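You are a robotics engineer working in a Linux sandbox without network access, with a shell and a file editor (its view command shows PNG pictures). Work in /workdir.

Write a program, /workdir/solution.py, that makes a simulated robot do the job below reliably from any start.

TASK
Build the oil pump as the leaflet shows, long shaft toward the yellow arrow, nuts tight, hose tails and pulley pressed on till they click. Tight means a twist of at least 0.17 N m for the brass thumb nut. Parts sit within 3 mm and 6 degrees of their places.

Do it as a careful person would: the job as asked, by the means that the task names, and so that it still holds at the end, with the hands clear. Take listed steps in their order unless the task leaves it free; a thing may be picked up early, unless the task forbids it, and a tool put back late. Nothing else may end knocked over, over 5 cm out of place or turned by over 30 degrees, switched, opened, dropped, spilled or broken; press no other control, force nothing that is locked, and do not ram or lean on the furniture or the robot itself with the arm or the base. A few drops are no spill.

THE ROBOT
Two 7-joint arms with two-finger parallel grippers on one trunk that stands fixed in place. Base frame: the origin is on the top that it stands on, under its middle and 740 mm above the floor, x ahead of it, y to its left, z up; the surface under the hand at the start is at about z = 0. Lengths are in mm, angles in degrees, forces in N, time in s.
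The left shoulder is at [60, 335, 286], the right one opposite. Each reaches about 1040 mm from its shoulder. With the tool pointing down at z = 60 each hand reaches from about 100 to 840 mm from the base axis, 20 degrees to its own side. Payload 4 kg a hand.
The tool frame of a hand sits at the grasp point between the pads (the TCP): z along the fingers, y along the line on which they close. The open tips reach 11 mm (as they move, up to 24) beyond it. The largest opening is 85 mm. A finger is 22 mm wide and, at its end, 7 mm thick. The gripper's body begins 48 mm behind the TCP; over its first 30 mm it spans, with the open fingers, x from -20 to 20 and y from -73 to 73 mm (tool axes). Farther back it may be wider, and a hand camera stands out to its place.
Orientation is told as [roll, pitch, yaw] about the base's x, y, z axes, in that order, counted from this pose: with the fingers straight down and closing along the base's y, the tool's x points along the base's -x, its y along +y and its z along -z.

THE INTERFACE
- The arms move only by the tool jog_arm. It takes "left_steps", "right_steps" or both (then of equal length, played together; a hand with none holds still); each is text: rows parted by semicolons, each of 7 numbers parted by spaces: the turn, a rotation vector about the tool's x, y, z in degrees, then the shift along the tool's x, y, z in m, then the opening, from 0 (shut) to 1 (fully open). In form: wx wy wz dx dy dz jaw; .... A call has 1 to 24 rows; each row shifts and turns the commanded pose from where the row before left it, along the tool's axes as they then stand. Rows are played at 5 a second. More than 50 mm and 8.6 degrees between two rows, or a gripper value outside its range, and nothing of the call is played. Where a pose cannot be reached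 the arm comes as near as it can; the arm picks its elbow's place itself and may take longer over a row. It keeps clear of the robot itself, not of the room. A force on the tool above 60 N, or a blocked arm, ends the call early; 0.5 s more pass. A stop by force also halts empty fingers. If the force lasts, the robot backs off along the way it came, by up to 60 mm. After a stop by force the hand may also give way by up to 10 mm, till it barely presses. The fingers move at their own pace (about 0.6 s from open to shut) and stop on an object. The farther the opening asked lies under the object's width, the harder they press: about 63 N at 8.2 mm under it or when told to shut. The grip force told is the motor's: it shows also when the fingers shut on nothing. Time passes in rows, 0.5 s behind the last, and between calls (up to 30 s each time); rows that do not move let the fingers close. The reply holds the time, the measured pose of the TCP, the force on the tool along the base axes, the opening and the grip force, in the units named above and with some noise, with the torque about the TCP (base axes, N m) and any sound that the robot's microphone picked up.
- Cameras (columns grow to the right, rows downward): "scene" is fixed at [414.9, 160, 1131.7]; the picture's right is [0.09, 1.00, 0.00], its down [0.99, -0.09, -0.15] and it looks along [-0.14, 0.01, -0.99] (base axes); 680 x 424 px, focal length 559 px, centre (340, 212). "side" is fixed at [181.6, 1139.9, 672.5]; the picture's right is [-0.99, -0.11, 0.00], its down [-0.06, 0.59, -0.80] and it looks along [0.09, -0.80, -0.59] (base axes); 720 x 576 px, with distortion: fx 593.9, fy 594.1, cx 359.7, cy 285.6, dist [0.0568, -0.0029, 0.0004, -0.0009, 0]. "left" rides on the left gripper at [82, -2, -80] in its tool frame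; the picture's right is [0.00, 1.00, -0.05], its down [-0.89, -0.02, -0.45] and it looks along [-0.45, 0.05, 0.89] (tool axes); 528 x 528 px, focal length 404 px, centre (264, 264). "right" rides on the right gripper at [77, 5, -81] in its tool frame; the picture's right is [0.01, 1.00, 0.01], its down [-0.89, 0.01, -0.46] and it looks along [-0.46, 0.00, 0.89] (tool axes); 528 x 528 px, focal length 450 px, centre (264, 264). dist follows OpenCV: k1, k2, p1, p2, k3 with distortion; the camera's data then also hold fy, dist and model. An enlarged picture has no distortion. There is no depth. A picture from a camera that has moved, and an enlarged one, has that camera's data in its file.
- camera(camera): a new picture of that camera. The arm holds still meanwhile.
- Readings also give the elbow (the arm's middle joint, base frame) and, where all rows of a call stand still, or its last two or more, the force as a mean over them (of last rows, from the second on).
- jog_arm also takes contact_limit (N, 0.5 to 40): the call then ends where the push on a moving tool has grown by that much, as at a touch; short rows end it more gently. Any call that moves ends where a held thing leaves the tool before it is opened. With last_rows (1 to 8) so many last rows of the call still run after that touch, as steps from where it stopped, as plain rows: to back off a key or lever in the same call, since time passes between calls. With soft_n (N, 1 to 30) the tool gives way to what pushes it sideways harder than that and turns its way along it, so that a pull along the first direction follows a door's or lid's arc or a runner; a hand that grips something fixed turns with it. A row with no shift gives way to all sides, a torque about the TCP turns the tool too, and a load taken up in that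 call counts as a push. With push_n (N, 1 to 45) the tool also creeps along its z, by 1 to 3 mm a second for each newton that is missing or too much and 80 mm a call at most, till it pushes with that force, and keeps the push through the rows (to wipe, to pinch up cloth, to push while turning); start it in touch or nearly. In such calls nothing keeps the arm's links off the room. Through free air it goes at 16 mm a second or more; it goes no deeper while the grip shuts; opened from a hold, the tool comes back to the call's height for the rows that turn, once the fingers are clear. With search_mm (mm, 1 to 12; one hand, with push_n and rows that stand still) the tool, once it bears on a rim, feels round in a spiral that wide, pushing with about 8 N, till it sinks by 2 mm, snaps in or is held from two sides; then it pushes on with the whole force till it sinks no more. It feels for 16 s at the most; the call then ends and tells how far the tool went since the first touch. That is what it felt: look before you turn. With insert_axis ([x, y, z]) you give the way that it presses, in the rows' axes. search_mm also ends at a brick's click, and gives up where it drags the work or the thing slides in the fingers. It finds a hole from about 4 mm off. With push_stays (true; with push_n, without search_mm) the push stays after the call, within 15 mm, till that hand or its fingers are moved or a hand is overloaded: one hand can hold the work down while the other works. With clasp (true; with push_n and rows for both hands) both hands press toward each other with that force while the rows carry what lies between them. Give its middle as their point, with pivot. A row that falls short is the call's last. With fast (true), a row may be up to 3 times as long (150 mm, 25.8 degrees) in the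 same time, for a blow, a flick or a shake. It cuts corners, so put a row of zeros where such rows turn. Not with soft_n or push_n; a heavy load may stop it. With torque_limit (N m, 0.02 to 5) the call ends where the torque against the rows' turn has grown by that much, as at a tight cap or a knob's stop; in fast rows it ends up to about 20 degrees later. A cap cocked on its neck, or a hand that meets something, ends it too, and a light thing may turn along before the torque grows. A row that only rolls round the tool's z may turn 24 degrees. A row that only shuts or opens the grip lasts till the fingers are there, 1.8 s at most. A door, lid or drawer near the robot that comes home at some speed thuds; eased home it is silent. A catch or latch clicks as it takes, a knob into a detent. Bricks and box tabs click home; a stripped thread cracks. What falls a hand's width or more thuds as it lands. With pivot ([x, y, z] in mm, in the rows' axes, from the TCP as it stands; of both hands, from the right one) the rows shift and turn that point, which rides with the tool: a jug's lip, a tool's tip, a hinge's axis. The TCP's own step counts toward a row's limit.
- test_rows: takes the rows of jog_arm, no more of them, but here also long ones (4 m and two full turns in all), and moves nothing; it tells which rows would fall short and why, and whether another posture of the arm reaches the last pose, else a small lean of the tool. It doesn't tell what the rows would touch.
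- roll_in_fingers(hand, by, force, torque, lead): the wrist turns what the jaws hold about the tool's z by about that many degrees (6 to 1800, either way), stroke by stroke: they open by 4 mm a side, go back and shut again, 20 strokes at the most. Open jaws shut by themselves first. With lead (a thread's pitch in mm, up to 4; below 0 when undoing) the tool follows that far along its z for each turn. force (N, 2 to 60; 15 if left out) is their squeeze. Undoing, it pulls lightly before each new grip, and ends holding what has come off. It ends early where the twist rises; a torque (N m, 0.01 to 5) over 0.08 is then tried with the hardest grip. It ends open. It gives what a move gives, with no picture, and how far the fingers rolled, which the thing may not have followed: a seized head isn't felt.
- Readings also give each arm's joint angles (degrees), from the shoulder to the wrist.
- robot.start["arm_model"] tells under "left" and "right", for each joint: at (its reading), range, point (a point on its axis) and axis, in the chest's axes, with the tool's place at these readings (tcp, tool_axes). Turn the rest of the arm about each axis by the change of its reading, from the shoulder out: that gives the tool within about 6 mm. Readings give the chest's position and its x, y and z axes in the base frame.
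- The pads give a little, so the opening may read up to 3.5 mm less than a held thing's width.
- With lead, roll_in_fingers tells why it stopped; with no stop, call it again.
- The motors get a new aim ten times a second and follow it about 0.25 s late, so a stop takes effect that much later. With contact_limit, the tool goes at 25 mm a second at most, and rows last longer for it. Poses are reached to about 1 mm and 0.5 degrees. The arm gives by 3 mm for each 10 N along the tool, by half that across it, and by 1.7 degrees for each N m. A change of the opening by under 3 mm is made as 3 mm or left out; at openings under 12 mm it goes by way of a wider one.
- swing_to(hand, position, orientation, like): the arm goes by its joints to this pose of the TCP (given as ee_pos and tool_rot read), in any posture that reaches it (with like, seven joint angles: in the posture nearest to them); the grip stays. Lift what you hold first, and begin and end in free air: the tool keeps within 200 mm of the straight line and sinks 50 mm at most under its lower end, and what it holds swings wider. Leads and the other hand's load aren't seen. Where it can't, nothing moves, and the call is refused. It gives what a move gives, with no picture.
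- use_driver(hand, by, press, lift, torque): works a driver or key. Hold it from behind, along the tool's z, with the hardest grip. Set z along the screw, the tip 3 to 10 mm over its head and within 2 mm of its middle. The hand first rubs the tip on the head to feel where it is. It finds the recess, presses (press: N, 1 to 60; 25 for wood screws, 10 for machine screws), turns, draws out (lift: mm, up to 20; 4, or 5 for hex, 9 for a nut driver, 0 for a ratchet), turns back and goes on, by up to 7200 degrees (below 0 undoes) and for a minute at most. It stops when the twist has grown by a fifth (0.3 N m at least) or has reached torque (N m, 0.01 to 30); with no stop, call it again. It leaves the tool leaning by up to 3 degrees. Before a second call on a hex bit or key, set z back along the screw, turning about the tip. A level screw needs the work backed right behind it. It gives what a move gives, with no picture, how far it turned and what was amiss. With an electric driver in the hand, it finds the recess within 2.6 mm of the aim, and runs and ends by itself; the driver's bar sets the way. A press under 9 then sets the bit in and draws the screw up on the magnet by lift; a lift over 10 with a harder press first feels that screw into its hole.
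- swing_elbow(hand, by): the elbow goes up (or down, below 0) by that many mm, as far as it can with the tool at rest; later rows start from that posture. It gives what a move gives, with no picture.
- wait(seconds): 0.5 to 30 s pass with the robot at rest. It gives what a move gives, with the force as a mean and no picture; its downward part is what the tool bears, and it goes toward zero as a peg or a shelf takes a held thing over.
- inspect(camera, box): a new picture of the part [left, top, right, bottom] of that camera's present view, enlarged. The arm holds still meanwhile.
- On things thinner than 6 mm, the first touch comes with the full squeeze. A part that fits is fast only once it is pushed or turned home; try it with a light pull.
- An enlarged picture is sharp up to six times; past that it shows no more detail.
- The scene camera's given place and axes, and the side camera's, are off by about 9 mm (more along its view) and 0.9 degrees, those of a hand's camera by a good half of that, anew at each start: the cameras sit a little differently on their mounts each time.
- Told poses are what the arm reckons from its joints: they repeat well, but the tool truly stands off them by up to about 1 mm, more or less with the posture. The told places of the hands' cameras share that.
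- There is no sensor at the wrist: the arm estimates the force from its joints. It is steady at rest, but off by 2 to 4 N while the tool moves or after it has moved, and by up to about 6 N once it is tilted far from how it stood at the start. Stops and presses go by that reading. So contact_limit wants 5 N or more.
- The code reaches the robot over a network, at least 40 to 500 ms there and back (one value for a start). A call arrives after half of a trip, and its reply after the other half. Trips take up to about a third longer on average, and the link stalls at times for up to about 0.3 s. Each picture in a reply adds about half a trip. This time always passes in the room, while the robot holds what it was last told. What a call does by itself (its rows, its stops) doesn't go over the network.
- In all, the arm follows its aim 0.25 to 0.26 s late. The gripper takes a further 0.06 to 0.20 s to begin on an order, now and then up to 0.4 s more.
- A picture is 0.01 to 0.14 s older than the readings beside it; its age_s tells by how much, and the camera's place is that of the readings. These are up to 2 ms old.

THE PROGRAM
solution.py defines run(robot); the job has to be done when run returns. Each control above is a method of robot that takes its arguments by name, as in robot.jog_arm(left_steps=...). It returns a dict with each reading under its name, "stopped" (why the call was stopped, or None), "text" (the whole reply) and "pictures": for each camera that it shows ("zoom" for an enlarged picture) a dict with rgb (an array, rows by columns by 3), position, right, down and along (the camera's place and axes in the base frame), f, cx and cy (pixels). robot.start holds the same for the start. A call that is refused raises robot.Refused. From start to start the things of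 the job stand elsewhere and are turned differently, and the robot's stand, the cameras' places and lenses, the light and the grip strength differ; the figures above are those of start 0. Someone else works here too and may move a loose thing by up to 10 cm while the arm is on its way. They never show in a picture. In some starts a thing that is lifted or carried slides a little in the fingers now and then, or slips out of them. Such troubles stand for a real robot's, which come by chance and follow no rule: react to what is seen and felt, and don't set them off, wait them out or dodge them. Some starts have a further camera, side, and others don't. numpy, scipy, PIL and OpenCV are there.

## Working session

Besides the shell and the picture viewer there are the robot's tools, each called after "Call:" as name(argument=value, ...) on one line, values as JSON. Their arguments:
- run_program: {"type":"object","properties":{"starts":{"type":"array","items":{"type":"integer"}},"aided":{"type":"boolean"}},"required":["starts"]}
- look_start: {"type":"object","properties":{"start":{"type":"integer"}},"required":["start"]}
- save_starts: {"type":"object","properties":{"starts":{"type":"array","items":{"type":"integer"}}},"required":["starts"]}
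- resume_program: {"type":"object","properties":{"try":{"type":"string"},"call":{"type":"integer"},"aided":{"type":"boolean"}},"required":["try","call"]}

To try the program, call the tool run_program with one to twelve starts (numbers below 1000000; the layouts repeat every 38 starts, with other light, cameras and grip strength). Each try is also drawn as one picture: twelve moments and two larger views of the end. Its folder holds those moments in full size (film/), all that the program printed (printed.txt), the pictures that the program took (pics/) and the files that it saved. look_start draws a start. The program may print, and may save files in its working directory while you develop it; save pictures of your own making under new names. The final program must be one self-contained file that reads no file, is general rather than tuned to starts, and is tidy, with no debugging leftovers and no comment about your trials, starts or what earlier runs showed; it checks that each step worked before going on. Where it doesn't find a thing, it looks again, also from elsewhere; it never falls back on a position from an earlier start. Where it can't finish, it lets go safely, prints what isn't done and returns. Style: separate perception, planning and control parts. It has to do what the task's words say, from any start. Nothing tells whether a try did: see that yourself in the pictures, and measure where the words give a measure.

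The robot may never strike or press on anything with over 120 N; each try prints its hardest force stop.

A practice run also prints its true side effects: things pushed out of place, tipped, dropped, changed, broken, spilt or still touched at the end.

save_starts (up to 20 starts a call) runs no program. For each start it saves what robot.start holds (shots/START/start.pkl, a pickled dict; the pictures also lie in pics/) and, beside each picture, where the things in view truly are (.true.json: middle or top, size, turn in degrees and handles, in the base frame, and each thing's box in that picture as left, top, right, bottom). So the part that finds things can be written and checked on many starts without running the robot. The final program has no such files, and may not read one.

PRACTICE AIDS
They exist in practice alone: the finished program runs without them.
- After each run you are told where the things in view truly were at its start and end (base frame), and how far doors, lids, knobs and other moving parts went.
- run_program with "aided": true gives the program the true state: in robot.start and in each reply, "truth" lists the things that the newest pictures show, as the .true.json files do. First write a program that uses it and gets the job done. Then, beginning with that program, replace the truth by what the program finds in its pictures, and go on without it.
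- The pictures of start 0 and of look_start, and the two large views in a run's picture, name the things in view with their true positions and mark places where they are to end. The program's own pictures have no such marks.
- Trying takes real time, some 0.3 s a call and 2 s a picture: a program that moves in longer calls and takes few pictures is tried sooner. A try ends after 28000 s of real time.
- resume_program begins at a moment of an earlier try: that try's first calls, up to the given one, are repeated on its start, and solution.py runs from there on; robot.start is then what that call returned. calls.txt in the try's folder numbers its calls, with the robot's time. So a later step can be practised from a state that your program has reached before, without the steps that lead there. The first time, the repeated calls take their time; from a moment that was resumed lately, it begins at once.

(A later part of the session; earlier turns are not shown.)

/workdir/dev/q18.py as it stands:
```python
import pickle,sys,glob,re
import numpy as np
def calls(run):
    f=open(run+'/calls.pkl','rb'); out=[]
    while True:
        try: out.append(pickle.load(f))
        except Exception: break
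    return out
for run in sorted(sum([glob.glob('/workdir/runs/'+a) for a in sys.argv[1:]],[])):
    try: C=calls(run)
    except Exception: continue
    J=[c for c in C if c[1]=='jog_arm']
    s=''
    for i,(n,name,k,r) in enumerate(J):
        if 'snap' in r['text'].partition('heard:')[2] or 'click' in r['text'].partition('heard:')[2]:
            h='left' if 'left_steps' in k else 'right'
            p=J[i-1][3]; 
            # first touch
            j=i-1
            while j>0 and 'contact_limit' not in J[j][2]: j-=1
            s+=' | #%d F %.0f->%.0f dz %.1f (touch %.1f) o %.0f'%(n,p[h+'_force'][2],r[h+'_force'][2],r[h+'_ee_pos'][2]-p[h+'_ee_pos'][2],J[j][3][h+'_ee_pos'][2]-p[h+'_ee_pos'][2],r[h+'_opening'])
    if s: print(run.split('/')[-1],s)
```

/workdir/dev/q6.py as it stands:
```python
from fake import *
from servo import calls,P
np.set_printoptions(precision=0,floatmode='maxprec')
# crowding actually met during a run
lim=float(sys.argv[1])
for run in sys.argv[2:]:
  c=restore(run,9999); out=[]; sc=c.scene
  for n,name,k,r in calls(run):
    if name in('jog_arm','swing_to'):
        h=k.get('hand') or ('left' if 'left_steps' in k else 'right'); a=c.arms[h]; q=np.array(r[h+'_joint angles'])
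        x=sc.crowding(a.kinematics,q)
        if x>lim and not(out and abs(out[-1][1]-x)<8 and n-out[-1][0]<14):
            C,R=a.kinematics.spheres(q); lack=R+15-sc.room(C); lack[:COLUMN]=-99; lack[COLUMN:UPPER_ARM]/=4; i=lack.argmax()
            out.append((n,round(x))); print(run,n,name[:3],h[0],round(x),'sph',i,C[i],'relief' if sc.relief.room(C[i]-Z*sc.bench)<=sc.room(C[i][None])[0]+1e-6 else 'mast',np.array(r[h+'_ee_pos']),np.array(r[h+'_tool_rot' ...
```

Call:
run_program(starts=[1255,1256,1259,1265,1270,1272,1278,1285,1288,1290])

```text
start 1255: the program ran to its end; ended at 1445 s after 680 calls; force stops 0; side effects: none; picture: runs/031_start1255/film.png
truly, at the start (base frame, mm): gear case middle [518.0, 339.0, 5.0], turned 137.0 degrees; pump cover middle [188.0, 490.0, 8.0], turned 35.0 degrees; long shaft gear middle [265.0, -326.0, 36.0], turned 128.0 degrees; short shaft gear middle [380.0, -342.0, 17.0], turned -168.0 degrees; bronze bush middle [153.0, -259.0, 2.0], turned -65.0 degrees; dowel pin middle [345.0, -171.0, 21.0], turned -88.0 degrees; bronze bush middle [211.0, -201.0, 2.0], turned -2.0 degrees; dowel pin middle [349.0, -213.0, 21.0], turned -42.0 degrees; hose tail middle [181.0, 38.0, 3.0], turned -59.0 degrees; hose tail middle [461.0, -128.0, 3.0], turned 90.0 degrees; brass thumb nut middle [422.0, 84.0, 5.0], turned -144.0 degrees; brass thumb nut middle [253.0, 161.0, 5.0], turned -177.0 degrees; brass thumb nut middle [208.0, 156.0, 5.0], turned -131.0 degrees; brass thumb nut middle [377.0, 380.0, 5.0], turned -5.0 degrees; belt pulley middle [151.0, -86.0, 3.0], turned 58.0 degrees; jerrycan cap middle [535.0, -462.0, 186.0], turned -111.0 degrees
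truly, at the end (base frame, mm): gear case middle [319.0, 99.0, 37.0], turned 84.0 degrees; pump cover middle [319.0, 100.0, 59.0], turned -96.0 degrees; long shaft gear middle [321.0, 116.0, 56.0], turned 137.0 degrees; short shaft gear middle [318.0, 83.0, 37.0], turned -167.0 degrees; bronze bush middle [318.0, 83.0, 21.0], turned -125.0 degrees; dowel pin middle [324.0, 148.0, 34.0], turned 12.0 degrees; bronze bush middle [321.0, 116.0, 21.0], turned 8.0 degrees; dowel pin middle [315.0, 51.0, 34.0], turned -48.0 degrees; hose tail middle [349.0, 96.0, 69.0], turned -69.0 degrees; hose tail middle [289.0, 103.0, 69.0], turned -141.0 degrees; brass thumb nut middle [293.0, 149.0, 66.0], turned 48.0 degrees; brass thumb nut middle [283.0, 56.0, 66.0], turned 31.0 degrees; brass thumb nut middle [356.0, 143.0, 66.0], turned -125.0 degrees; brass thumb nut middle [347.0, 49.0, 66.0], turned 84.0 degrees; belt pulley middle [321.0, 116.0, 93.0], turned 51.0 degrees; jerrycan cap middle [535.0, -462.0, 186.0], turned -111.0 degrees
The oil pump is built.

start 1256: the program ran to its end; ended at 1920 s after 796 calls; force stops 0; side effects: none; picture: runs/031_start1256/film.png
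truly, at the start (base frame, mm): gear case middle [239.0, 207.0, 1.0], turned 151.0 degrees; pump cover middle [424.0, 362.0, 4.0], turned 93.0 degrees; long shaft gear middle [372.0, -153.0, 33.0], turned 144.0 degrees; short shaft gear middle [126.0, 78.0, 13.0], turned 66.0 degrees; bronze bush middle [416.0, 32.0, -2.0], turned 84.0 degrees; dowel pin middle [230.0, -322.0, 17.0], turned 89.0 degrees; bronze bush middle [110.0, 271.0, -2.0], turned -133.0 degrees; dowel pin middle [228.0, -365.0, 17.0], turned 67.0 degrees; hose tail middle [124.0, -6.0, -1.0], turned -149.0 degrees; hose tail middle [316.0, -471.0, -1.0], turned -98.0 degrees; brass thumb nut middle [185.0, 448.0, 1.0], turned 118.0 degrees; brass thumb nut middle [416.0, -196.0, 1.0], turned -126.0 degrees; brass thumb nut middle [227.0, -95.0, 9.0], turned 122.0 degrees; brass thumb nut middle [210.0, 337.0, 1.0], turned 116.0 degrees; belt pulley middle [364.0, 204.0, -1.0], turned -104.0 degrees; oil pump leaflet middle [590.0, -14.0, 124.0], turned -81.0 degrees
truly, at the end (base frame, mm): gear case middle [270.0, -24.0, 34.0], turned -90.0 degrees; pump cover middle [271.0, -25.0, 56.0], turned -90.0 degrees; long shaft gear middle [271.0, -7.0, 53.0], turned 130.0 degrees; short shaft gear middle [270.0, -42.0, 34.0], turned -76.0 degrees; bronze bush middle [270.0, -7.0, 17.0], turned -72.0 degrees; dowel pin middle [270.0, -74.0, 31.0], turned -135.0 degrees; bronze bush middle [270.0, -42.0, 17.0], turned -15.0 degrees; dowel pin middle [271.0, 26.0, 31.0], turned 80.0 degrees; hose tail middle [301.0, -25.0, 66.0], turned 176.0 degrees; hose tail middle [240.0, -25.0, 66.0], turned -44.0 degrees; brass thumb nut middle [238.0, -72.0, 63.0], turned 28.0 degrees; brass thumb nut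 middle [238.0, 24.0, 63.0], turned -115.0 degrees; brass thumb nut middle [303.0, -72.0, 63.0], turned -63.0 degrees; brass thumb nut middle [303.0, 24.0, 63.0], turned 98.0 degrees; belt pulley middle [271.0, -7.0, 91.0], turned -150.0 degrees; small jerrycan middle [613.0, -559.0, 101.0], turned -29.0 degrees
Trying again: the bronze bush was not gripped.
Trying again: the short shaft gear slipped out of the fingers.
Trying again: the brass thumb nut slipped out of the fingers.
Trying again: the hose tail slipped out of the fingers.
The oil pump is built.

start 1259: the program ran to its end; ended at 1604 s after 672 calls; force stops 0; side effects: none; picture: runs/031_start1259/film.png
truly, at the start (base frame, mm): gear case middle [70.0, -174.0, 8.0], turned -11.0 degrees; pump cover middle [132.0, 164.0, 11.0], turned 32.0 degrees; long shaft gear middle [475.0, -156.0, 40.0], turned -31.0 degrees; short shaft gear middle [677.0, -286.0, 20.0], turned 143.0 degrees; bronze bush middle [182.0, -226.0, 5.0], turned 140.0 degrees; dowel pin middle [675.0, -456.0, 24.0], turned -154.0 degrees; bronze bush middle [498.0, -533.0, 5.0], turned -32.0 degrees; dowel pin middle [713.0, -479.0, 24.0], turned -61.0 degrees; hose tail middle [749.0, -284.0, 6.0], turned -166.0 degrees; hose tail middle [798.0, -356.0, 6.0], turned 84.0 degrees; brass thumb nut middle [141.0, 17.0, 8.0], turned -10.0 degrees; brass thumb nut middle [281.0, -307.0, 8.0], turned 128.0 degrees; brass thumb nut middle [300.0, -364.0, 8.0], turned -87.0 degrees; brass thumb nut middle [323.0, -94.0, 8.0], turned 141.0 degrees; belt pulley middle [637.0, -235.0, 6.0], turned -174.0 degrees; oil pump leaflet middle [629.0, -15.0, 139.0], turned -36.0 degrees
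truly, at the end (base frame, mm): gear case middle [433.0, -242.0, 41.0], turned 142.0 degrees; pump cover middle [434.0, -242.0, 64.0], turned -38.0 degrees; long shaft gear middle [420.0, -231.0, 61.0], turned -53.0 degrees; short shaft gear middle [447.0, -253.0, 41.0], turned -149.0 degrees; bronze bush middle [447.0, -253.0, 24.0], turned 136.0 degrees; dowel pin middle [393.0, -210.0, 38.0], turned 180.0 degrees; bronze bush middle [420.0, -231.0, 24.0], turned 51.0 degrees; hose tail middle [414.0, -267.0, 74.0], turned -83.0 degrees; hose tail middle [453.0, -217.0, 74.0], turned 127.0 degrees; brass thumb nut middle [492.0, -246.0, 71.0], turned 87.0 degrees; brass thumb nut middle [415.0, -186.0, 71.0], turned -139.0 degrees; brass thumb nut middle [451.0, -299.0, 71.0], turned 76.0 degrees; brass thumb nut middle [374.0, -238.0, 71.0], turned -108.0 degrees; belt pulley middle [420.0, -231.0, 99.0], turned -93.0 degrees
The oil pump is built.

start 1265: the program ran to its end; ended at 1434 s after 633 calls; force stops 0; side effects: none; picture: runs/031_start1265/film.png
truly, at the start (base frame, mm): gear case middle [415.0, 270.0, 1.0], turned 88.0 degrees; pump cover middle [106.0, 173.0, 4.0], turned -177.0 degrees; long shaft gear middle [442.0, -15.0, 33.0], turned 46.0 degrees; short shaft gear middle [194.0, 47.0, 14.0], turned -95.0 degrees; bronze bush middle [440.0, 180.0, -2.0], turned -138.0 degrees; dowel pin middle [261.0, -304.0, 17.0], turned -14.0 degrees; bronze bush middle [264.0, -47.0, 6.0], turned -101.0 degrees; dowel pin middle [255.0, -346.0, 17.0], turned -107.0 degrees; hose tail middle [401.0, -204.0, 0.0], turned 55.0 degrees; hose tail middle [366.0, -114.0, 7.0], turned 175.0 degrees; brass thumb nut middle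 [263.0, 218.0, 2.0], turned 121.0 degrees; brass thumb nut middle [197.0, -59.0, 2.0], turned -135.0 degrees; brass thumb nut middle [378.0, -341.0, 2.0], turned 154.0 degrees; brass thumb nut middle [378.0, 148.0, 2.0], turned -69.0 degrees; belt pulley middle [137.0, -203.0, -1.0], turned 47.0 degrees; oil pump leaflet middle [636.0, 64.0, 122.0], turned -92.0 degrees
truly, at the end (base frame, mm): gear case middle [317.0, -39.0, 33.0], turned 88.0 degrees; pump cover middle [317.0, -39.0, 55.0], turned -92.0 degrees; long shaft gear middle [318.0, -22.0, 52.0], turned 75.0 degrees; short shaft gear middle [316.0, -55.0, 33.0], turned -25.0 degrees; bronze bush middle [318.0, -22.0, 17.0], turned -154.0 degrees; dowel pin middle [319.0, 10.0, 30.0], turned 14.0 degrees; bronze bush middle [316.0, -56.0, 17.0], turned 13.0 degrees; dowel pin middle [315.0, -88.0, 30.0], turned -79.0 degrees; hose tail middle [287.0, -37.0, 65.0], turned -167.0 degrees; hose tail middle [347.0, -40.0, 65.0], turned 42.0 degrees; brass thumb nut middle [283.0, -84.0, 62.0], turned 153.0 degrees; brass thumb nut middle [347.0, -87.0, 62.0], turned -127.0 degrees; brass thumb nut middle [351.0, 7.0, 62.0], turned -155.0 degrees; brass thumb nut middle [287.0, 10.0, 62.0], turned -59.0 degrees; belt pulley middle [318.0, -22.0, 89.0], turned -45.0 degrees; jerrycan cap middle [629.0, -609.0, 182.0], turned -14.0 degrees
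Trying again: the short shaft gear was not gripped.
The oil pump is built.

start 1270: the program ran to its end; ended at 1519 s after 708 calls; force stops 0; side effects: none; picture: runs/031_start1270/film.png
truly, at the start (base frame, mm): gear case middle [63.0, 145.0, 2.0], turned 22.0 degrees; pump cover middle [334.0, 194.0, 5.0], turned 175.0 degrees; long shaft gear middle [104.0, 31.0, 33.0], turned -104.0 degrees; short shaft gear middle [378.0, -106.0, 14.0], turned 85.0 degrees; bronze bush middle [90.0, -127.0, -1.0], turned 159.0 degrees; dowel pin middle [194.0, -283.0, 18.0], turned -100.0 degrees; bronze bush middle [373.0, 61.0, -1.0], turned -172.0 degrees; dowel pin middle [189.0, -325.0, 18.0], turned -163.0 degrees; hose tail middle [93.0, -205.0, 0.0], turned -80.0 degrees; hose tail middle [363.0, -292.0, 0.0], turned -88.0 degrees; brass thumb nut middle [201.0, 178.0, 2.0], turned 42.0 degrees; brass thumb nut middle [175.0, 19.0, 2.0], turned -54.0 degrees; brass thumb nut middle [160.0, 375.0, 2.0], turned 80.0 degrees; brass thumb nut middle [409.0, 295.0, 2.0], turned -162.0 degrees; belt pulley middle [338.0, -363.0, 0.0], turned -12.0 degrees; oil pump leaflet middle [546.0, -63.0, 122.0], turned -86.0 degrees
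truly, at the end (base frame, mm): gear case middle [257.0, -11.0, 34.0], turned 84.0 degrees; pump cover middle [257.0, -11.0, 56.0], turned -96.0 degrees; long shaft gear middle [259.0, 6.0, 53.0], turned -67.0 degrees; short shaft gear middle [255.0, -28.0, 34.0], turned 144.0 degrees; bronze bush middle [255.0, -29.0, 18.0], turned -75.0 degrees; dowel pin middle [262.0, 37.0, 31.0], turned -151.0 degrees; bronze bush middle [259.0, 5.0, 18.0], turned -49.0 degrees; dowel pin middle [252.0, -60.0, 31.0], turned -95.0 degrees; hose tail middle [287.0, -15.0, 66.0], turned -51.0 degrees; hose tail middle [227.0, -8.0, 66.0], turned -51.0 degrees; brass thumb nut middle [284.0, -62.0, 63.0], turned 37.0 degrees; brass thumb nut middle [293.0, 32.0, 63.0], turned -163.0 degrees; brass thumb nut middle [220.0, -55.0, 63.0], turned 25.0 degrees; brass thumb nut middle [230.0, 38.0, 63.0], turned 145.0 degrees; belt pulley middle [259.0, 6.0, 90.0], turned 89.0 degrees; jerrycan cap middle [493.0, -577.0, 183.0], turned -83.0 degrees
Trying again: the pump cover had been mistaken.
The oil pump is built.

start 1272: the program ran to its end; ended at 1671 s after 730 calls; force stops 0; side effects: none; picture: runs/031_start1272/film.png
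truly, at the start (base frame, mm): gear case middle [353.0, -232.0, 1.0], turned 44.0 degrees; pump cover middle [161.0, 138.0, 4.0], turned 141.0 degrees; long shaft gear middle [662.0, -180.0, 33.0], turned 83.0 degrees; short shaft gear middle [565.0, -11.0, 14.0], turned 124.0 degrees; bronze bush middle [487.0, 87.0, -2.0], turned 155.0 degrees; dowel pin middle [767.0, -121.0, 17.0], turned -6.0 degrees; bronze bush middle [768.0, -283.0, -2.0], turned -9.0 degrees; dowel pin middle [809.0, -126.0, 17.0], turned -6.0 degrees; hose tail middle [699.0, 71.0, 0.0], turned 72.0 degrees; hose tail middle [455.0, -218.0, 0.0], turned 73.0 degrees; brass thumb nut middle [268.0, -78.0, 2.0], turned 109.0 degrees; brass thumb nut middle [269.0, 72.0, 2.0], turned -67.0 degrees; brass thumb nut middle [50.0, -115.0, 2.0], turned 158.0 degrees; brass thumb nut middle [221.0, -224.0, 2.0], turned 127.0 degrees; belt pulley middle [865.0, -310.0, -1.0], turned -46.0 degrees; oil pump leaflet middle [526.0, 231.0, 119.0], turned -9.0 degrees
truly, at the end (base frame, mm): gear case middle [476.0, -69.0, 34.0], turned -6.0 degrees; pump cover middle [476.0, -69.0, 55.0], turned -6.0 degrees; long shaft gear middle [459.0, -67.0, 52.0], turned -178.0 degrees; short shaft gear middle [492.0, -71.0, 33.0], turned 147.0 degrees; bronze bush middle [492.0, -71.0, 17.0], turned -148.0 degrees; dowel pin middle [427.0, -64.0, 31.0], turned -13.0 degrees; bronze bush middle [459.0, -67.0, 17.0], turned 174.0 degrees; dowel pin middle [524.0, -75.0, 31.0], turned -63.0 degrees; hose tail middle [479.0, -39.0, 65.0], turned 143.0 degrees; hose tail middle [472.0, -99.0, 65.0], turned -172.0 degrees; brass thumb nut middle [526.0, -43.0, 63.0], turned -129.0 degrees; brass thumb nut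 middle [425.0, -96.0, 63.0], turned 173.0 degrees; brass thumb nut middle [519.0, -107.0, 63.0], turned -60.0 degrees; brass thumb nut middle [432.0, -32.0, 63.0], turned -116.0 degrees; belt pulley middle [459.0, -67.0, 90.0], turned 69.0 degrees; oil pump leaflet middle [526.0, 231.0, 119.0], turned -9.0 degrees
Trying again: the dowel pin slipped out of the fingers.
Trying again: the dowel pin did not go home.
Trying again: the dowel pin was not gripped.
Trying again: the hose tail slipped out of the fingers.
The oil pump is built.

start 1278: the program ran to its end; ended at 1628 s after 776 calls; force stops 0; side effects: none; picture: runs/031_start1278/film.png
truly, at the start (base frame, mm): gear case middle [189.0, 351.0, 2.0], turned 3.0 degrees; pump cover middle [328.0, 322.0, 5.0], turned 78.0 degrees; long shaft gear middle [138.0, 163.0, 12.0], turned 84.0 degrees; short shaft gear middle [89.0, 13.0, 15.0], turned -77.0 degrees; bronze bush middle [249.0, -68.0, -1.0], turned -82.0 degrees; dowel pin middle [213.0, -256.0, 18.0], turned -89.0 degrees; bronze bush middle [373.0, -73.0, -1.0], turned -88.0 degrees; dowel pin middle [214.0, -299.0, 18.0], turned -89.0 degrees; hose tail middle [390.0, -30.0, 0.0], turned 163.0 degrees; hose tail middle [406.0, -319.0, 0.0], turned 42.0 degrees; brass thumb nut middle [447.0, 327.0, 3.0], turned -151.0 degrees; brass thumb nut middle [581.0, 355.0, 3.0], turned 73.0 degrees; brass thumb nut middle [106.0, 136.0, 3.0], turned 11.0 degrees; brass thumb nut middle [242.0, 434.0, 3.0], turned -111.0 degrees; belt pulley middle [409.0, 34.0, 0.0], turned -21.0 degrees; oil pump leaflet middle [598.0, 49.0, 125.0], turned -85.0 degrees
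truly, at the end (base frame, mm): gear case middle [283.0, 83.0, 35.0], turned 85.0 degrees; pump cover middle [283.0, 82.0, 57.0], turned -95.0 degrees; long shaft gear middle [284.0, 99.0, 54.0], turned -31.0 degrees; short shaft gear middle [282.0, 65.0, 35.0], turned -105.0 degrees; bronze bush middle [282.0, 65.0, 18.0], turned -62.0 degrees; dowel pin middle [288.0, 132.0, 32.0], turned -94.0 degrees; bronze bush middle [284.0, 99.0, 18.0], turned -62.0 degrees; dowel pin middle [279.0, 33.0, 32.0], turned -124.0 degrees; hose tail middle [253.0, 85.0, 67.0], turned -50.0 degrees; hose tail middle [314.0, 80.0, 67.0], turned 39.0 degrees; brass thumb nut middle [311.0, 32.0, 64.0], turned -165.0 degrees; brass thumb nut middle [255.0, 133.0, 64.0], turned 127.0 degrees; brass thumb nut middle [320.0, 127.0, 64.0], turned -73.0 degrees; brass thumb nut middle [247.0, 38.0, 64.0], turned -61.0 degrees; belt pulley middle [284.0, 99.0, 92.0], turned -11.0 degrees; jerrycan cap middle [546.0, -535.0, 183.0], turned -75.0 degrees
Trying again: the gear case was not gripped.
The oil pump is built.

start 1285: the program ran to its end; ended at 1829 s after 788 calls; force stops 0; side effects: none; picture: runs/031_start1285/film.png
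truly, at the start (base frame, mm): gear case middle [287.0, 96.0, 6.0], turned -157.0 degrees; pump cover middle [399.0, -41.0, 8.0], turned 9.0 degrees; long shaft gear middle [71.0, -434.0, 36.0], turned -87.0 degrees; short shaft gear middle [333.0, -274.0, 18.0], turned -180.0 degrees; bronze bush middle [392.0, -203.0, 3.0], turned 21.0 degrees; dowel pin middle [229.0, -513.0, 21.0], turned -26.0 degrees; bronze bush middle [250.0, 252.0, 3.0], turned -176.0 degrees; dowel pin middle [221.0, -554.0, 21.0], turned -84.0 degrees; hose tail middle [377.0, -553.0, 4.0], turned -82.0 degrees; hose tail middle [417.0, -281.0, 4.0], turned 11.0 degrees; brass thumb nut middle [129.0, 64.0, 6.0], turned 85.0 degrees; brass thumb nut middle [364.0, -498.0, 6.0], turned -125.0 degrees; brass thumb nut middle [89.0, -108.0, 6.0], turned 128.0 degrees; brass thumb nut middle [384.0, -332.0, 6.0], turned -91.0 degrees; belt pulley middle [396.0, -407.0, 4.0], turned -118.0 degrees; oil pump leaflet middle [579.0, -270.0, 125.0], turned -98.0 degrees
truly, at the end (base frame, mm): gear case middle [275.0, -221.0, 37.0], turned -95.0 degrees; pump cover middle [275.0, -222.0, 59.0], turned -95.0 degrees; long shaft gear middle [277.0, -205.0, 56.0], turned 16.0 degrees; short shaft gear middle [273.0, -238.0, 37.0], turned 133.0 degrees; bronze bush middle [276.0, -205.0, 21.0], turned 97.0 degrees; dowel pin middle [270.0, -269.0, 34.0], turned 29.0 degrees; bronze bush middle [273.0, -238.0, 21.0], turned -117.0 degrees; dowel pin middle [279.0, -173.0, 34.0], turned 30.0 degrees; hose tail middle [245.0, -219.0, 68.0], turned 142.0 degrees; hose tail middle [304.0, -224.0, 68.0], turned 40.0 degrees; brass thumb nut middle [239.0, -265.0, 66.0], turned -24.0 degrees; brass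 thumb nut middle [247.0, -172.0, 66.0], turned -23.0 degrees; brass thumb nut middle [310.0, -178.0, 66.0], turned 7.0 degrees; brass thumb nut middle [302.0, -270.0, 66.0], turned 25.0 degrees; belt pulley middle [277.0, -205.0, 92.0], turned 71.0 degrees; parts block middle [259.0, -476.0, 5.0], turned -101.0 degrees
Trying again: the pump cover had been mistaken.
Trying again: the pump cover did not go in.
Trying again: the hose tail slipped out of the fingers.
The oil pump is built.

start 1288: the program ran to its end; ended at 1488 s after 651 calls; force stops 0; side effects: none; picture: runs/031_start1288/film.png
truly, at the start (base frame, mm): gear case middle [458.0, -162.0, 1.0], turned -116.0 degrees; pump cover middle [282.0, -233.0, 4.0], turned 22.0 degrees; long shaft gear middle [427.0, 112.0, 34.0], turned 165.0 degrees; short shaft gear middle [928.0, -184.0, 14.0], turned 72.0 degrees; bronze bush middle [830.0, 115.0, -2.0], turned 145.0 degrees; dowel pin middle [817.0, -30.0, 18.0], turned 4.0 degrees; bronze bush middle [697.0, 150.0, -2.0], turned -3.0 degrees; dowel pin middle [862.0, -27.0, 18.0], turned 4.0 degrees; hose tail middle [527.0, 134.0, 0.0], turned 1.0 degrees; hose tail middle [659.0, -175.0, 0.0], turned 84.0 degrees; brass thumb nut middle [484.0, 54.0, 2.0], turned -75.0 degrees; brass thumb nut middle [285.0, 191.0, 2.0], turned 38.0 degrees; brass thumb nut middle [281.0, 137.0, 2.0], turned 113.0 degrees; brass thumb nut middle [129.0, -131.0, 2.0], turned -48.0 degrees; belt pulley middle [628.0, 149.0, -1.0], turned -120.0 degrees; oil pump leaflet middle [536.0, 313.0, 126.0], turned 2.0 degrees
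truly, at the end (base frame, mm): gear case middle [520.0, -10.0, 35.0], turned -176.0 degrees; pump cover middle [520.0, -10.0, 58.0], turned 5.0 degrees; long shaft gear middle [502.0, -12.0, 55.0], turned 152.0 degrees; short shaft gear middle [538.0, -9.0, 35.0], turned -162.0 degrees; bronze bush middle [538.0, -9.0, 18.0], turned 95.0 degrees; dowel pin middle [469.0, -14.0, 32.0], turned 24.0 degrees; bronze bush middle [502.0, -11.0, 18.0], turned -73.0 degrees; dowel pin middle [572.0, -6.0, 32.0], turned 10.0 degrees; hose tail middle [518.0, 22.0, 69.0], turned 50.0 degrees; hose tail middle [523.0, -42.0, 69.0], turned -148.0 degrees; brass thumb nut middle [468.0, 20.0, 66.0], turned -157.0 degrees; brass thumb nut middle [573.0, -40.0, 66.0], turned 8.0 degrees; brass thumb nut middle [473.0, -47.0, 66.0], turned 71.0 degrees; brass thumb nut middle [567.0, 28.0, 66.0], turned 90.0 degrees; belt pulley middle [502.0, -12.0, 94.0], turned -175.0 degrees; oil pump leaflet middle [536.0, 313.0, 126.0], turned 2.0 degrees
Trying again: the pump cover had been mistaken.
The oil pump is built.

start 1290: the program ran to its end; ended at 1557 s after 693 calls; force stops 0; side effects: none; picture: runs/031_start1290/film.png
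truly, at the start (base frame, mm): gear case middle [95.0, 178.0, 7.0], turned -56.0 degrees; pump cover middle [447.0, 249.0, 10.0], turned -57.0 degrees; long shaft gear middle [289.0, 97.0, 46.0], turned -20.0 degrees; short shaft gear middle [374.0, -402.0, 19.0], turned -95.0 degrees; bronze bush middle [364.0, -218.0, 4.0], turned -109.0 degrees; dowel pin middle [240.0, -278.0, 23.0], turned -19.0 degrees; bronze bush middle [338.0, -158.0, 4.0], turned -167.0 degrees; dowel pin middle [238.0, -321.0, 23.0], turned -132.0 degrees; hose tail middle [441.0, -50.0, 5.0], turned 26.0 degrees; hose tail middle [140.0, -337.0, 5.0], turned 37.0 degrees; brass thumb nut middle [183.0, -263.0, 7.0], turned 21.0 degrees; brass thumb nut middle [358.0, 473.0, 7.0], turned -66.0 degrees; brass thumb nut middle [446.0, 116.0, 7.0], turned -10.0 degrees; brass thumb nut middle [223.0, 147.0, 7.0], turned -50.0 degrees; belt pulley middle [376.0, 128.0, 5.0], turned -31.0 degrees; small jerrycan middle [589.0, -587.0, 107.0], turned -33.0 degrees
truly, at the end (base frame, mm): gear case middle [296.0, 14.0, 39.0], turned -92.0 degrees; pump cover middle [296.0, 13.0, 62.0], turned -92.0 degrees; long shaft gear middle [296.0, 31.0, 59.0], turned -52.0 degrees; short shaft gear middle [296.0, -4.0, 39.0], turned 31.0 degrees; bronze bush middle [296.0, -3.0, 23.0], turned 43.0 degrees; dowel pin middle [297.0, 63.0, 36.0], turned 10.0 degrees; bronze bush middle [296.0, 31.0, 23.0], turned -31.0 degrees; dowel pin middle [294.0, -36.0, 37.0], turned -88.0 degrees; hose tail middle [265.0, 15.0, 72.0], turned -46.0 degrees; hose tail middle [327.0, 12.0, 72.0], turned -29.0 degrees; brass thumb nut middle [262.0, -33.0, 69.0], turned -89.0 degrees; brass thumb nut middle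 [330.0, 61.0, 69.0], turned 97.0 degrees; brass thumb nut middle [264.0, 62.0, 69.0], turned -68.0 degrees; brass thumb nut middle [327.0, -35.0, 69.0], turned -127.0 degrees; belt pulley middle [296.0, 31.0, 96.0], turned 163.0 degrees; small jerrycan middle [589.0, -587.0, 107.0], turned -33.0 degrees
Trying again: the bronze bush slipped out of the fingers.
Trying again: the bronze bush did not go home.
The oil pump is built.
```

```bash
cd /workdir; cp -r src src_031; cd dev; export OMP_NUM_THREADS=1; python3 audit.py $(cd ../runs; ls -d 031_*) | cut -c1-330; python3 q18.py '031_*' | cut -c1-200; python3 q23.py 031 | cut -c1-200; python3 q6.py 30 $(cd ../runs; ls -d 031_*) | cut -c1-150
```

```text
031_start1255 calls 680 Fmax 45 q3 75 snaps 3 nuts ['...........sT0.28T0.28', '...........sT0.28T0.28', '..............sT0.28T0.28', '.sx.........sT0.28xsT0.28T0.28']
   odd []
   #608 put down
   felt ['0.0', '-0.2', '-0.1', '-0.3', '0.2'] low []
031_start1256 calls 796 Fmax 30 q3 39 snaps 3 nuts ['..........sT0.28T0.28', '..........sT0.28T0.28', '..........sT0.28T0.28', '..........sxsT0.28T0.28']
   odd [(241, 'stopped in row 5 (right hand): the held thing left the tool; the comma'), (528, 'stopped in row 5 (left hand): the held thing left the tool; the comman'), (688, 'stopped in row 4 (right hand): the held thing left the tool; the comma')]
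   #75 bronze bush was not gripped. | #242 short shaft gear slipped out of the fingers. | #513 put down | #529 brass thumb nut slipped out of the fingers. | #543 put down | #637 put down | #671 put down | #689 hose tail slipped out of the fingers. | #708 put down | #729 put down
   felt ['-0.2', '-0.3', '-0.3', '0.0'] low [(654, 'pump', 0.36)]
031_start1259 calls 672 Fmax 31 q3 48 snaps 3 nuts ['...........sT0.28T0.28', '...........sT0.28T0.28', '...........sT0.28T0.28', '...........sT0.28T0.28']
   odd []
   #495 put down | #583 REFUSED swing_to it found no way there; nothing | #585 REFUSED swing_to it found no way there; nothing | #588 REFUSED swing_to it found no way there; nothing | #589 REFUSED swing_to it found no way there; nothing | #590 REFUSED swing_to it found no way there; nothing | #610 put down
   felt ['0.8', '-0.3', '-0.2', '-0.0'] low [(201, 'pump', 0.0), (669, 'pump', 0.412)]
031_start1265 calls 633 Fmax 36 q3 39 snaps 3 nuts ['.........sxsT0.28T0.28', '..........sT0.28T0.28', '..........sT0.28T0.28', '.........sT0.28T0.28']
   odd []
   #226 short shaft gear was not gripped. | #578 put down
   felt ['-0.2', '-0.2', '0.0', '-0.1'] low []
031_start1270 calls 708 Fmax 30 q3 42 snaps 3 nuts ['............sT0.28T0.28', '............sT0.28T0.28', '..........sT0.28T0.28', '...........sT0.28T0.28']
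   odd [(675, 'F6 M1.0')]
   #262 pump cover had been mistaken. | #512 put down | #595 put down | #639 put down
   felt ['0.6', '-0.2', '-0.1', '0.3', '0.6'] low [(618, 'pump', 0.291)]
031_start1272 calls 730 Fmax 36 q3 39 snaps 3 nuts ['...........sT0.28T0.28', '...........sT0.28T0.28', '...........sT0.28T0.28', '...........sT0.28T0.28']
   odd [(152, 'stopped in row 12 (right hand): the held thing left the tool; the comm'), (630, 'stopped in row 4 (left hand): the held thing left the tool; the comman')]
   #153 dowel pin slipped out of the fingers. | #160 dowel pin did not go home. | #188 put down | #203 dowel pin was not gripped. | #614 put down | #631 hose tail slipped out of the fingers. | #672 put down
   felt ['0.0', '0.0', '0.8', '-2.4', '-0.0'] low [(156, 'seated', 0.262), (242, 'seated', 0.397)]
031_start1278 calls 776 Fmax 45 q3 77 snaps 3 nuts ['...........sT0.28T0.28', '..........sT0.28T0.28', '.............sT0.28T0.28', '............sT0.28T0.28']
   odd []
   #250 gear case was not gripped. | #589 put down | #676 put down | #718 put down
   felt ['0.6', '-0.1', '-0.0', '0.9', '0.8'] low []
031_start1285 calls 788 Fmax 49 q3 39 snaps 3 nuts ['...........sT0.28T0.28', '...........sT0.28T0.28', '............sT0.28T0.28', '............sT0.28T0.28']
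   odd [(668, 'stopped (right hand): the held thing left the tool; the commanded pose')]
   #268 pump cover had been mistaken. | #292 lowered False [ 0.27 0.99 40.26] | #297 pump cover did not go in. | #297 put down | #497 lowered False [ 50.44 -34.2 39.54] | #584 lowered False [-49.17 32.85 39.23] | #663 put down | #669 hose tail slipped out of the fingers. | #688 REFUSED swing_to it found no way there; nothing | #
   felt ['-0.3', '-0.3', '-0.2', '-0.3', '0.6'] low [(279, 'held True', 0.316), (295, 'held True', 0.285), (297, 'held True', 0.248), (301, 'held True', 0.237), (776, 'pump', 0.396)]
031_start1288 calls 651 Fmax 51 q3 39 snaps 3 nuts ['..........sT0.28T0.28', '..........sT0.28T0.28', '..........sT0.28T0.28', '..........sT0.28T0.28']
   odd [(113, 'F8 M0.5')]
   #261 pump cover had been mistaken. | #592 put down
   felt ['0.5', '-0.0', '-0.1', '-0.1'] low [(650, 'pump', 0.399)]
031_start1290 calls 693 Fmax 34 q3 40 snaps 3 nuts ['..........sT0.28T0.28', '..........sT0.28T0.28', '...........sT0.28T0.28', '.............sT0.28T0.28']
   odd [(77, 'stopped in row 11 (left hand): the held thing left the tool; the comma')]
   #78 bronze bush slipped out of the fingers. | #83 bronze bush did not go home. | #120 put down | #134 put down | #515 put down | #608 put down | #651 REFUSED swing_to it found no way there; nothing
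   felt ['-0.3', '-0.1', '-0.0', '0.2'] low [(79, 'seated', 0.387), (83, 'seated', 0.418)]
031_start1255  | #597 F 27->35 dz -1.1 (touch 1.0) o 12 | #657 F 25->30 dz -1.2 (touch 0.0) o 0 | #675 F 8->16 dz -0.9 (touch 0.3) o 45
031_start1256  | #658 F 13->22 dz -1.0 (touch 0.4) o 12 | #762 F 6->13 dz -0.9 (touch 0.2) o 12 | #789 F 23->30 dz -1.1 (touch 0.3) o 44
031_start1259  | #599 F 10->19 dz -1.2 (touch 0.2) o 12 | #641 F 16->19 dz -1.0 (touch 0.4) o 12 | #665 F 26->31 dz -1.2 (touch 0.5) o 46
031_start1265  | #562 F 20->28 dz -1.0 (touch 0.8) o 12 | #605 F 23->29 dz -1.2 (touch 0.3) o 12 | #628 F 30->36 dz -0.8 (touch 0.5) o 45
031_start1270  | #623 F 14->21 dz -1.3 (touch 0.9) o 12 | #672 F 16->21 dz -1.3 (touch 0.6) o 12 | #705 F 23->30 dz -0.9 (touch 0.3) o 0
031_start1272  | #659 F 12->16 dz -1.3 (touch 0.3) o 12 | #699 F 20->26 dz -1.2 (touch 0.9) o 12 | #723 F 21->26 dz -1.1 (touch 0.1) o 44
031_start1278  | #707 F 28->34 dz -1.1 (touch 0.6) o 12 | #749 F 30->38 dz -1.0 (touch 0.5) o 12 | #771 F 12->18 dz -1.0 (touch -0.2) o 45
031_start1285  | #718 F 15->20 dz -0.8 (touch 0.2) o 0 | #758 F 22->28 dz -1.1 (touch 0.6) o 11 | #781 F 24->30 dz -1.0 (touch 0.3) o 43
031_start1288  | #579 F 30->33 dz -1.1 (touch 0.8) o 12 | #622 F 24->28 dz -0.9 (touch 0.7) o 12 | #646 F 26->31 dz -0.5 (touch 1.1) o 46
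031_start1290  | #638 F 10->16 dz -1.3 (touch 0.2) o 12 | #662 F 16->22 dz -0.9 (touch 0.7) o 12 | #686 F 30->34 dz -0.7 (touch 0.4) o 46
[[-175. -126. -175.    2. -175. -117. -175.]
 [ 175.  126.  175.  145.  175.  117.  175.]]
031_start1255 71 jog l 32 sph 14 [-116.  228.  654.] relief [106. 475. 371.] [   4.    5. -152.]
```

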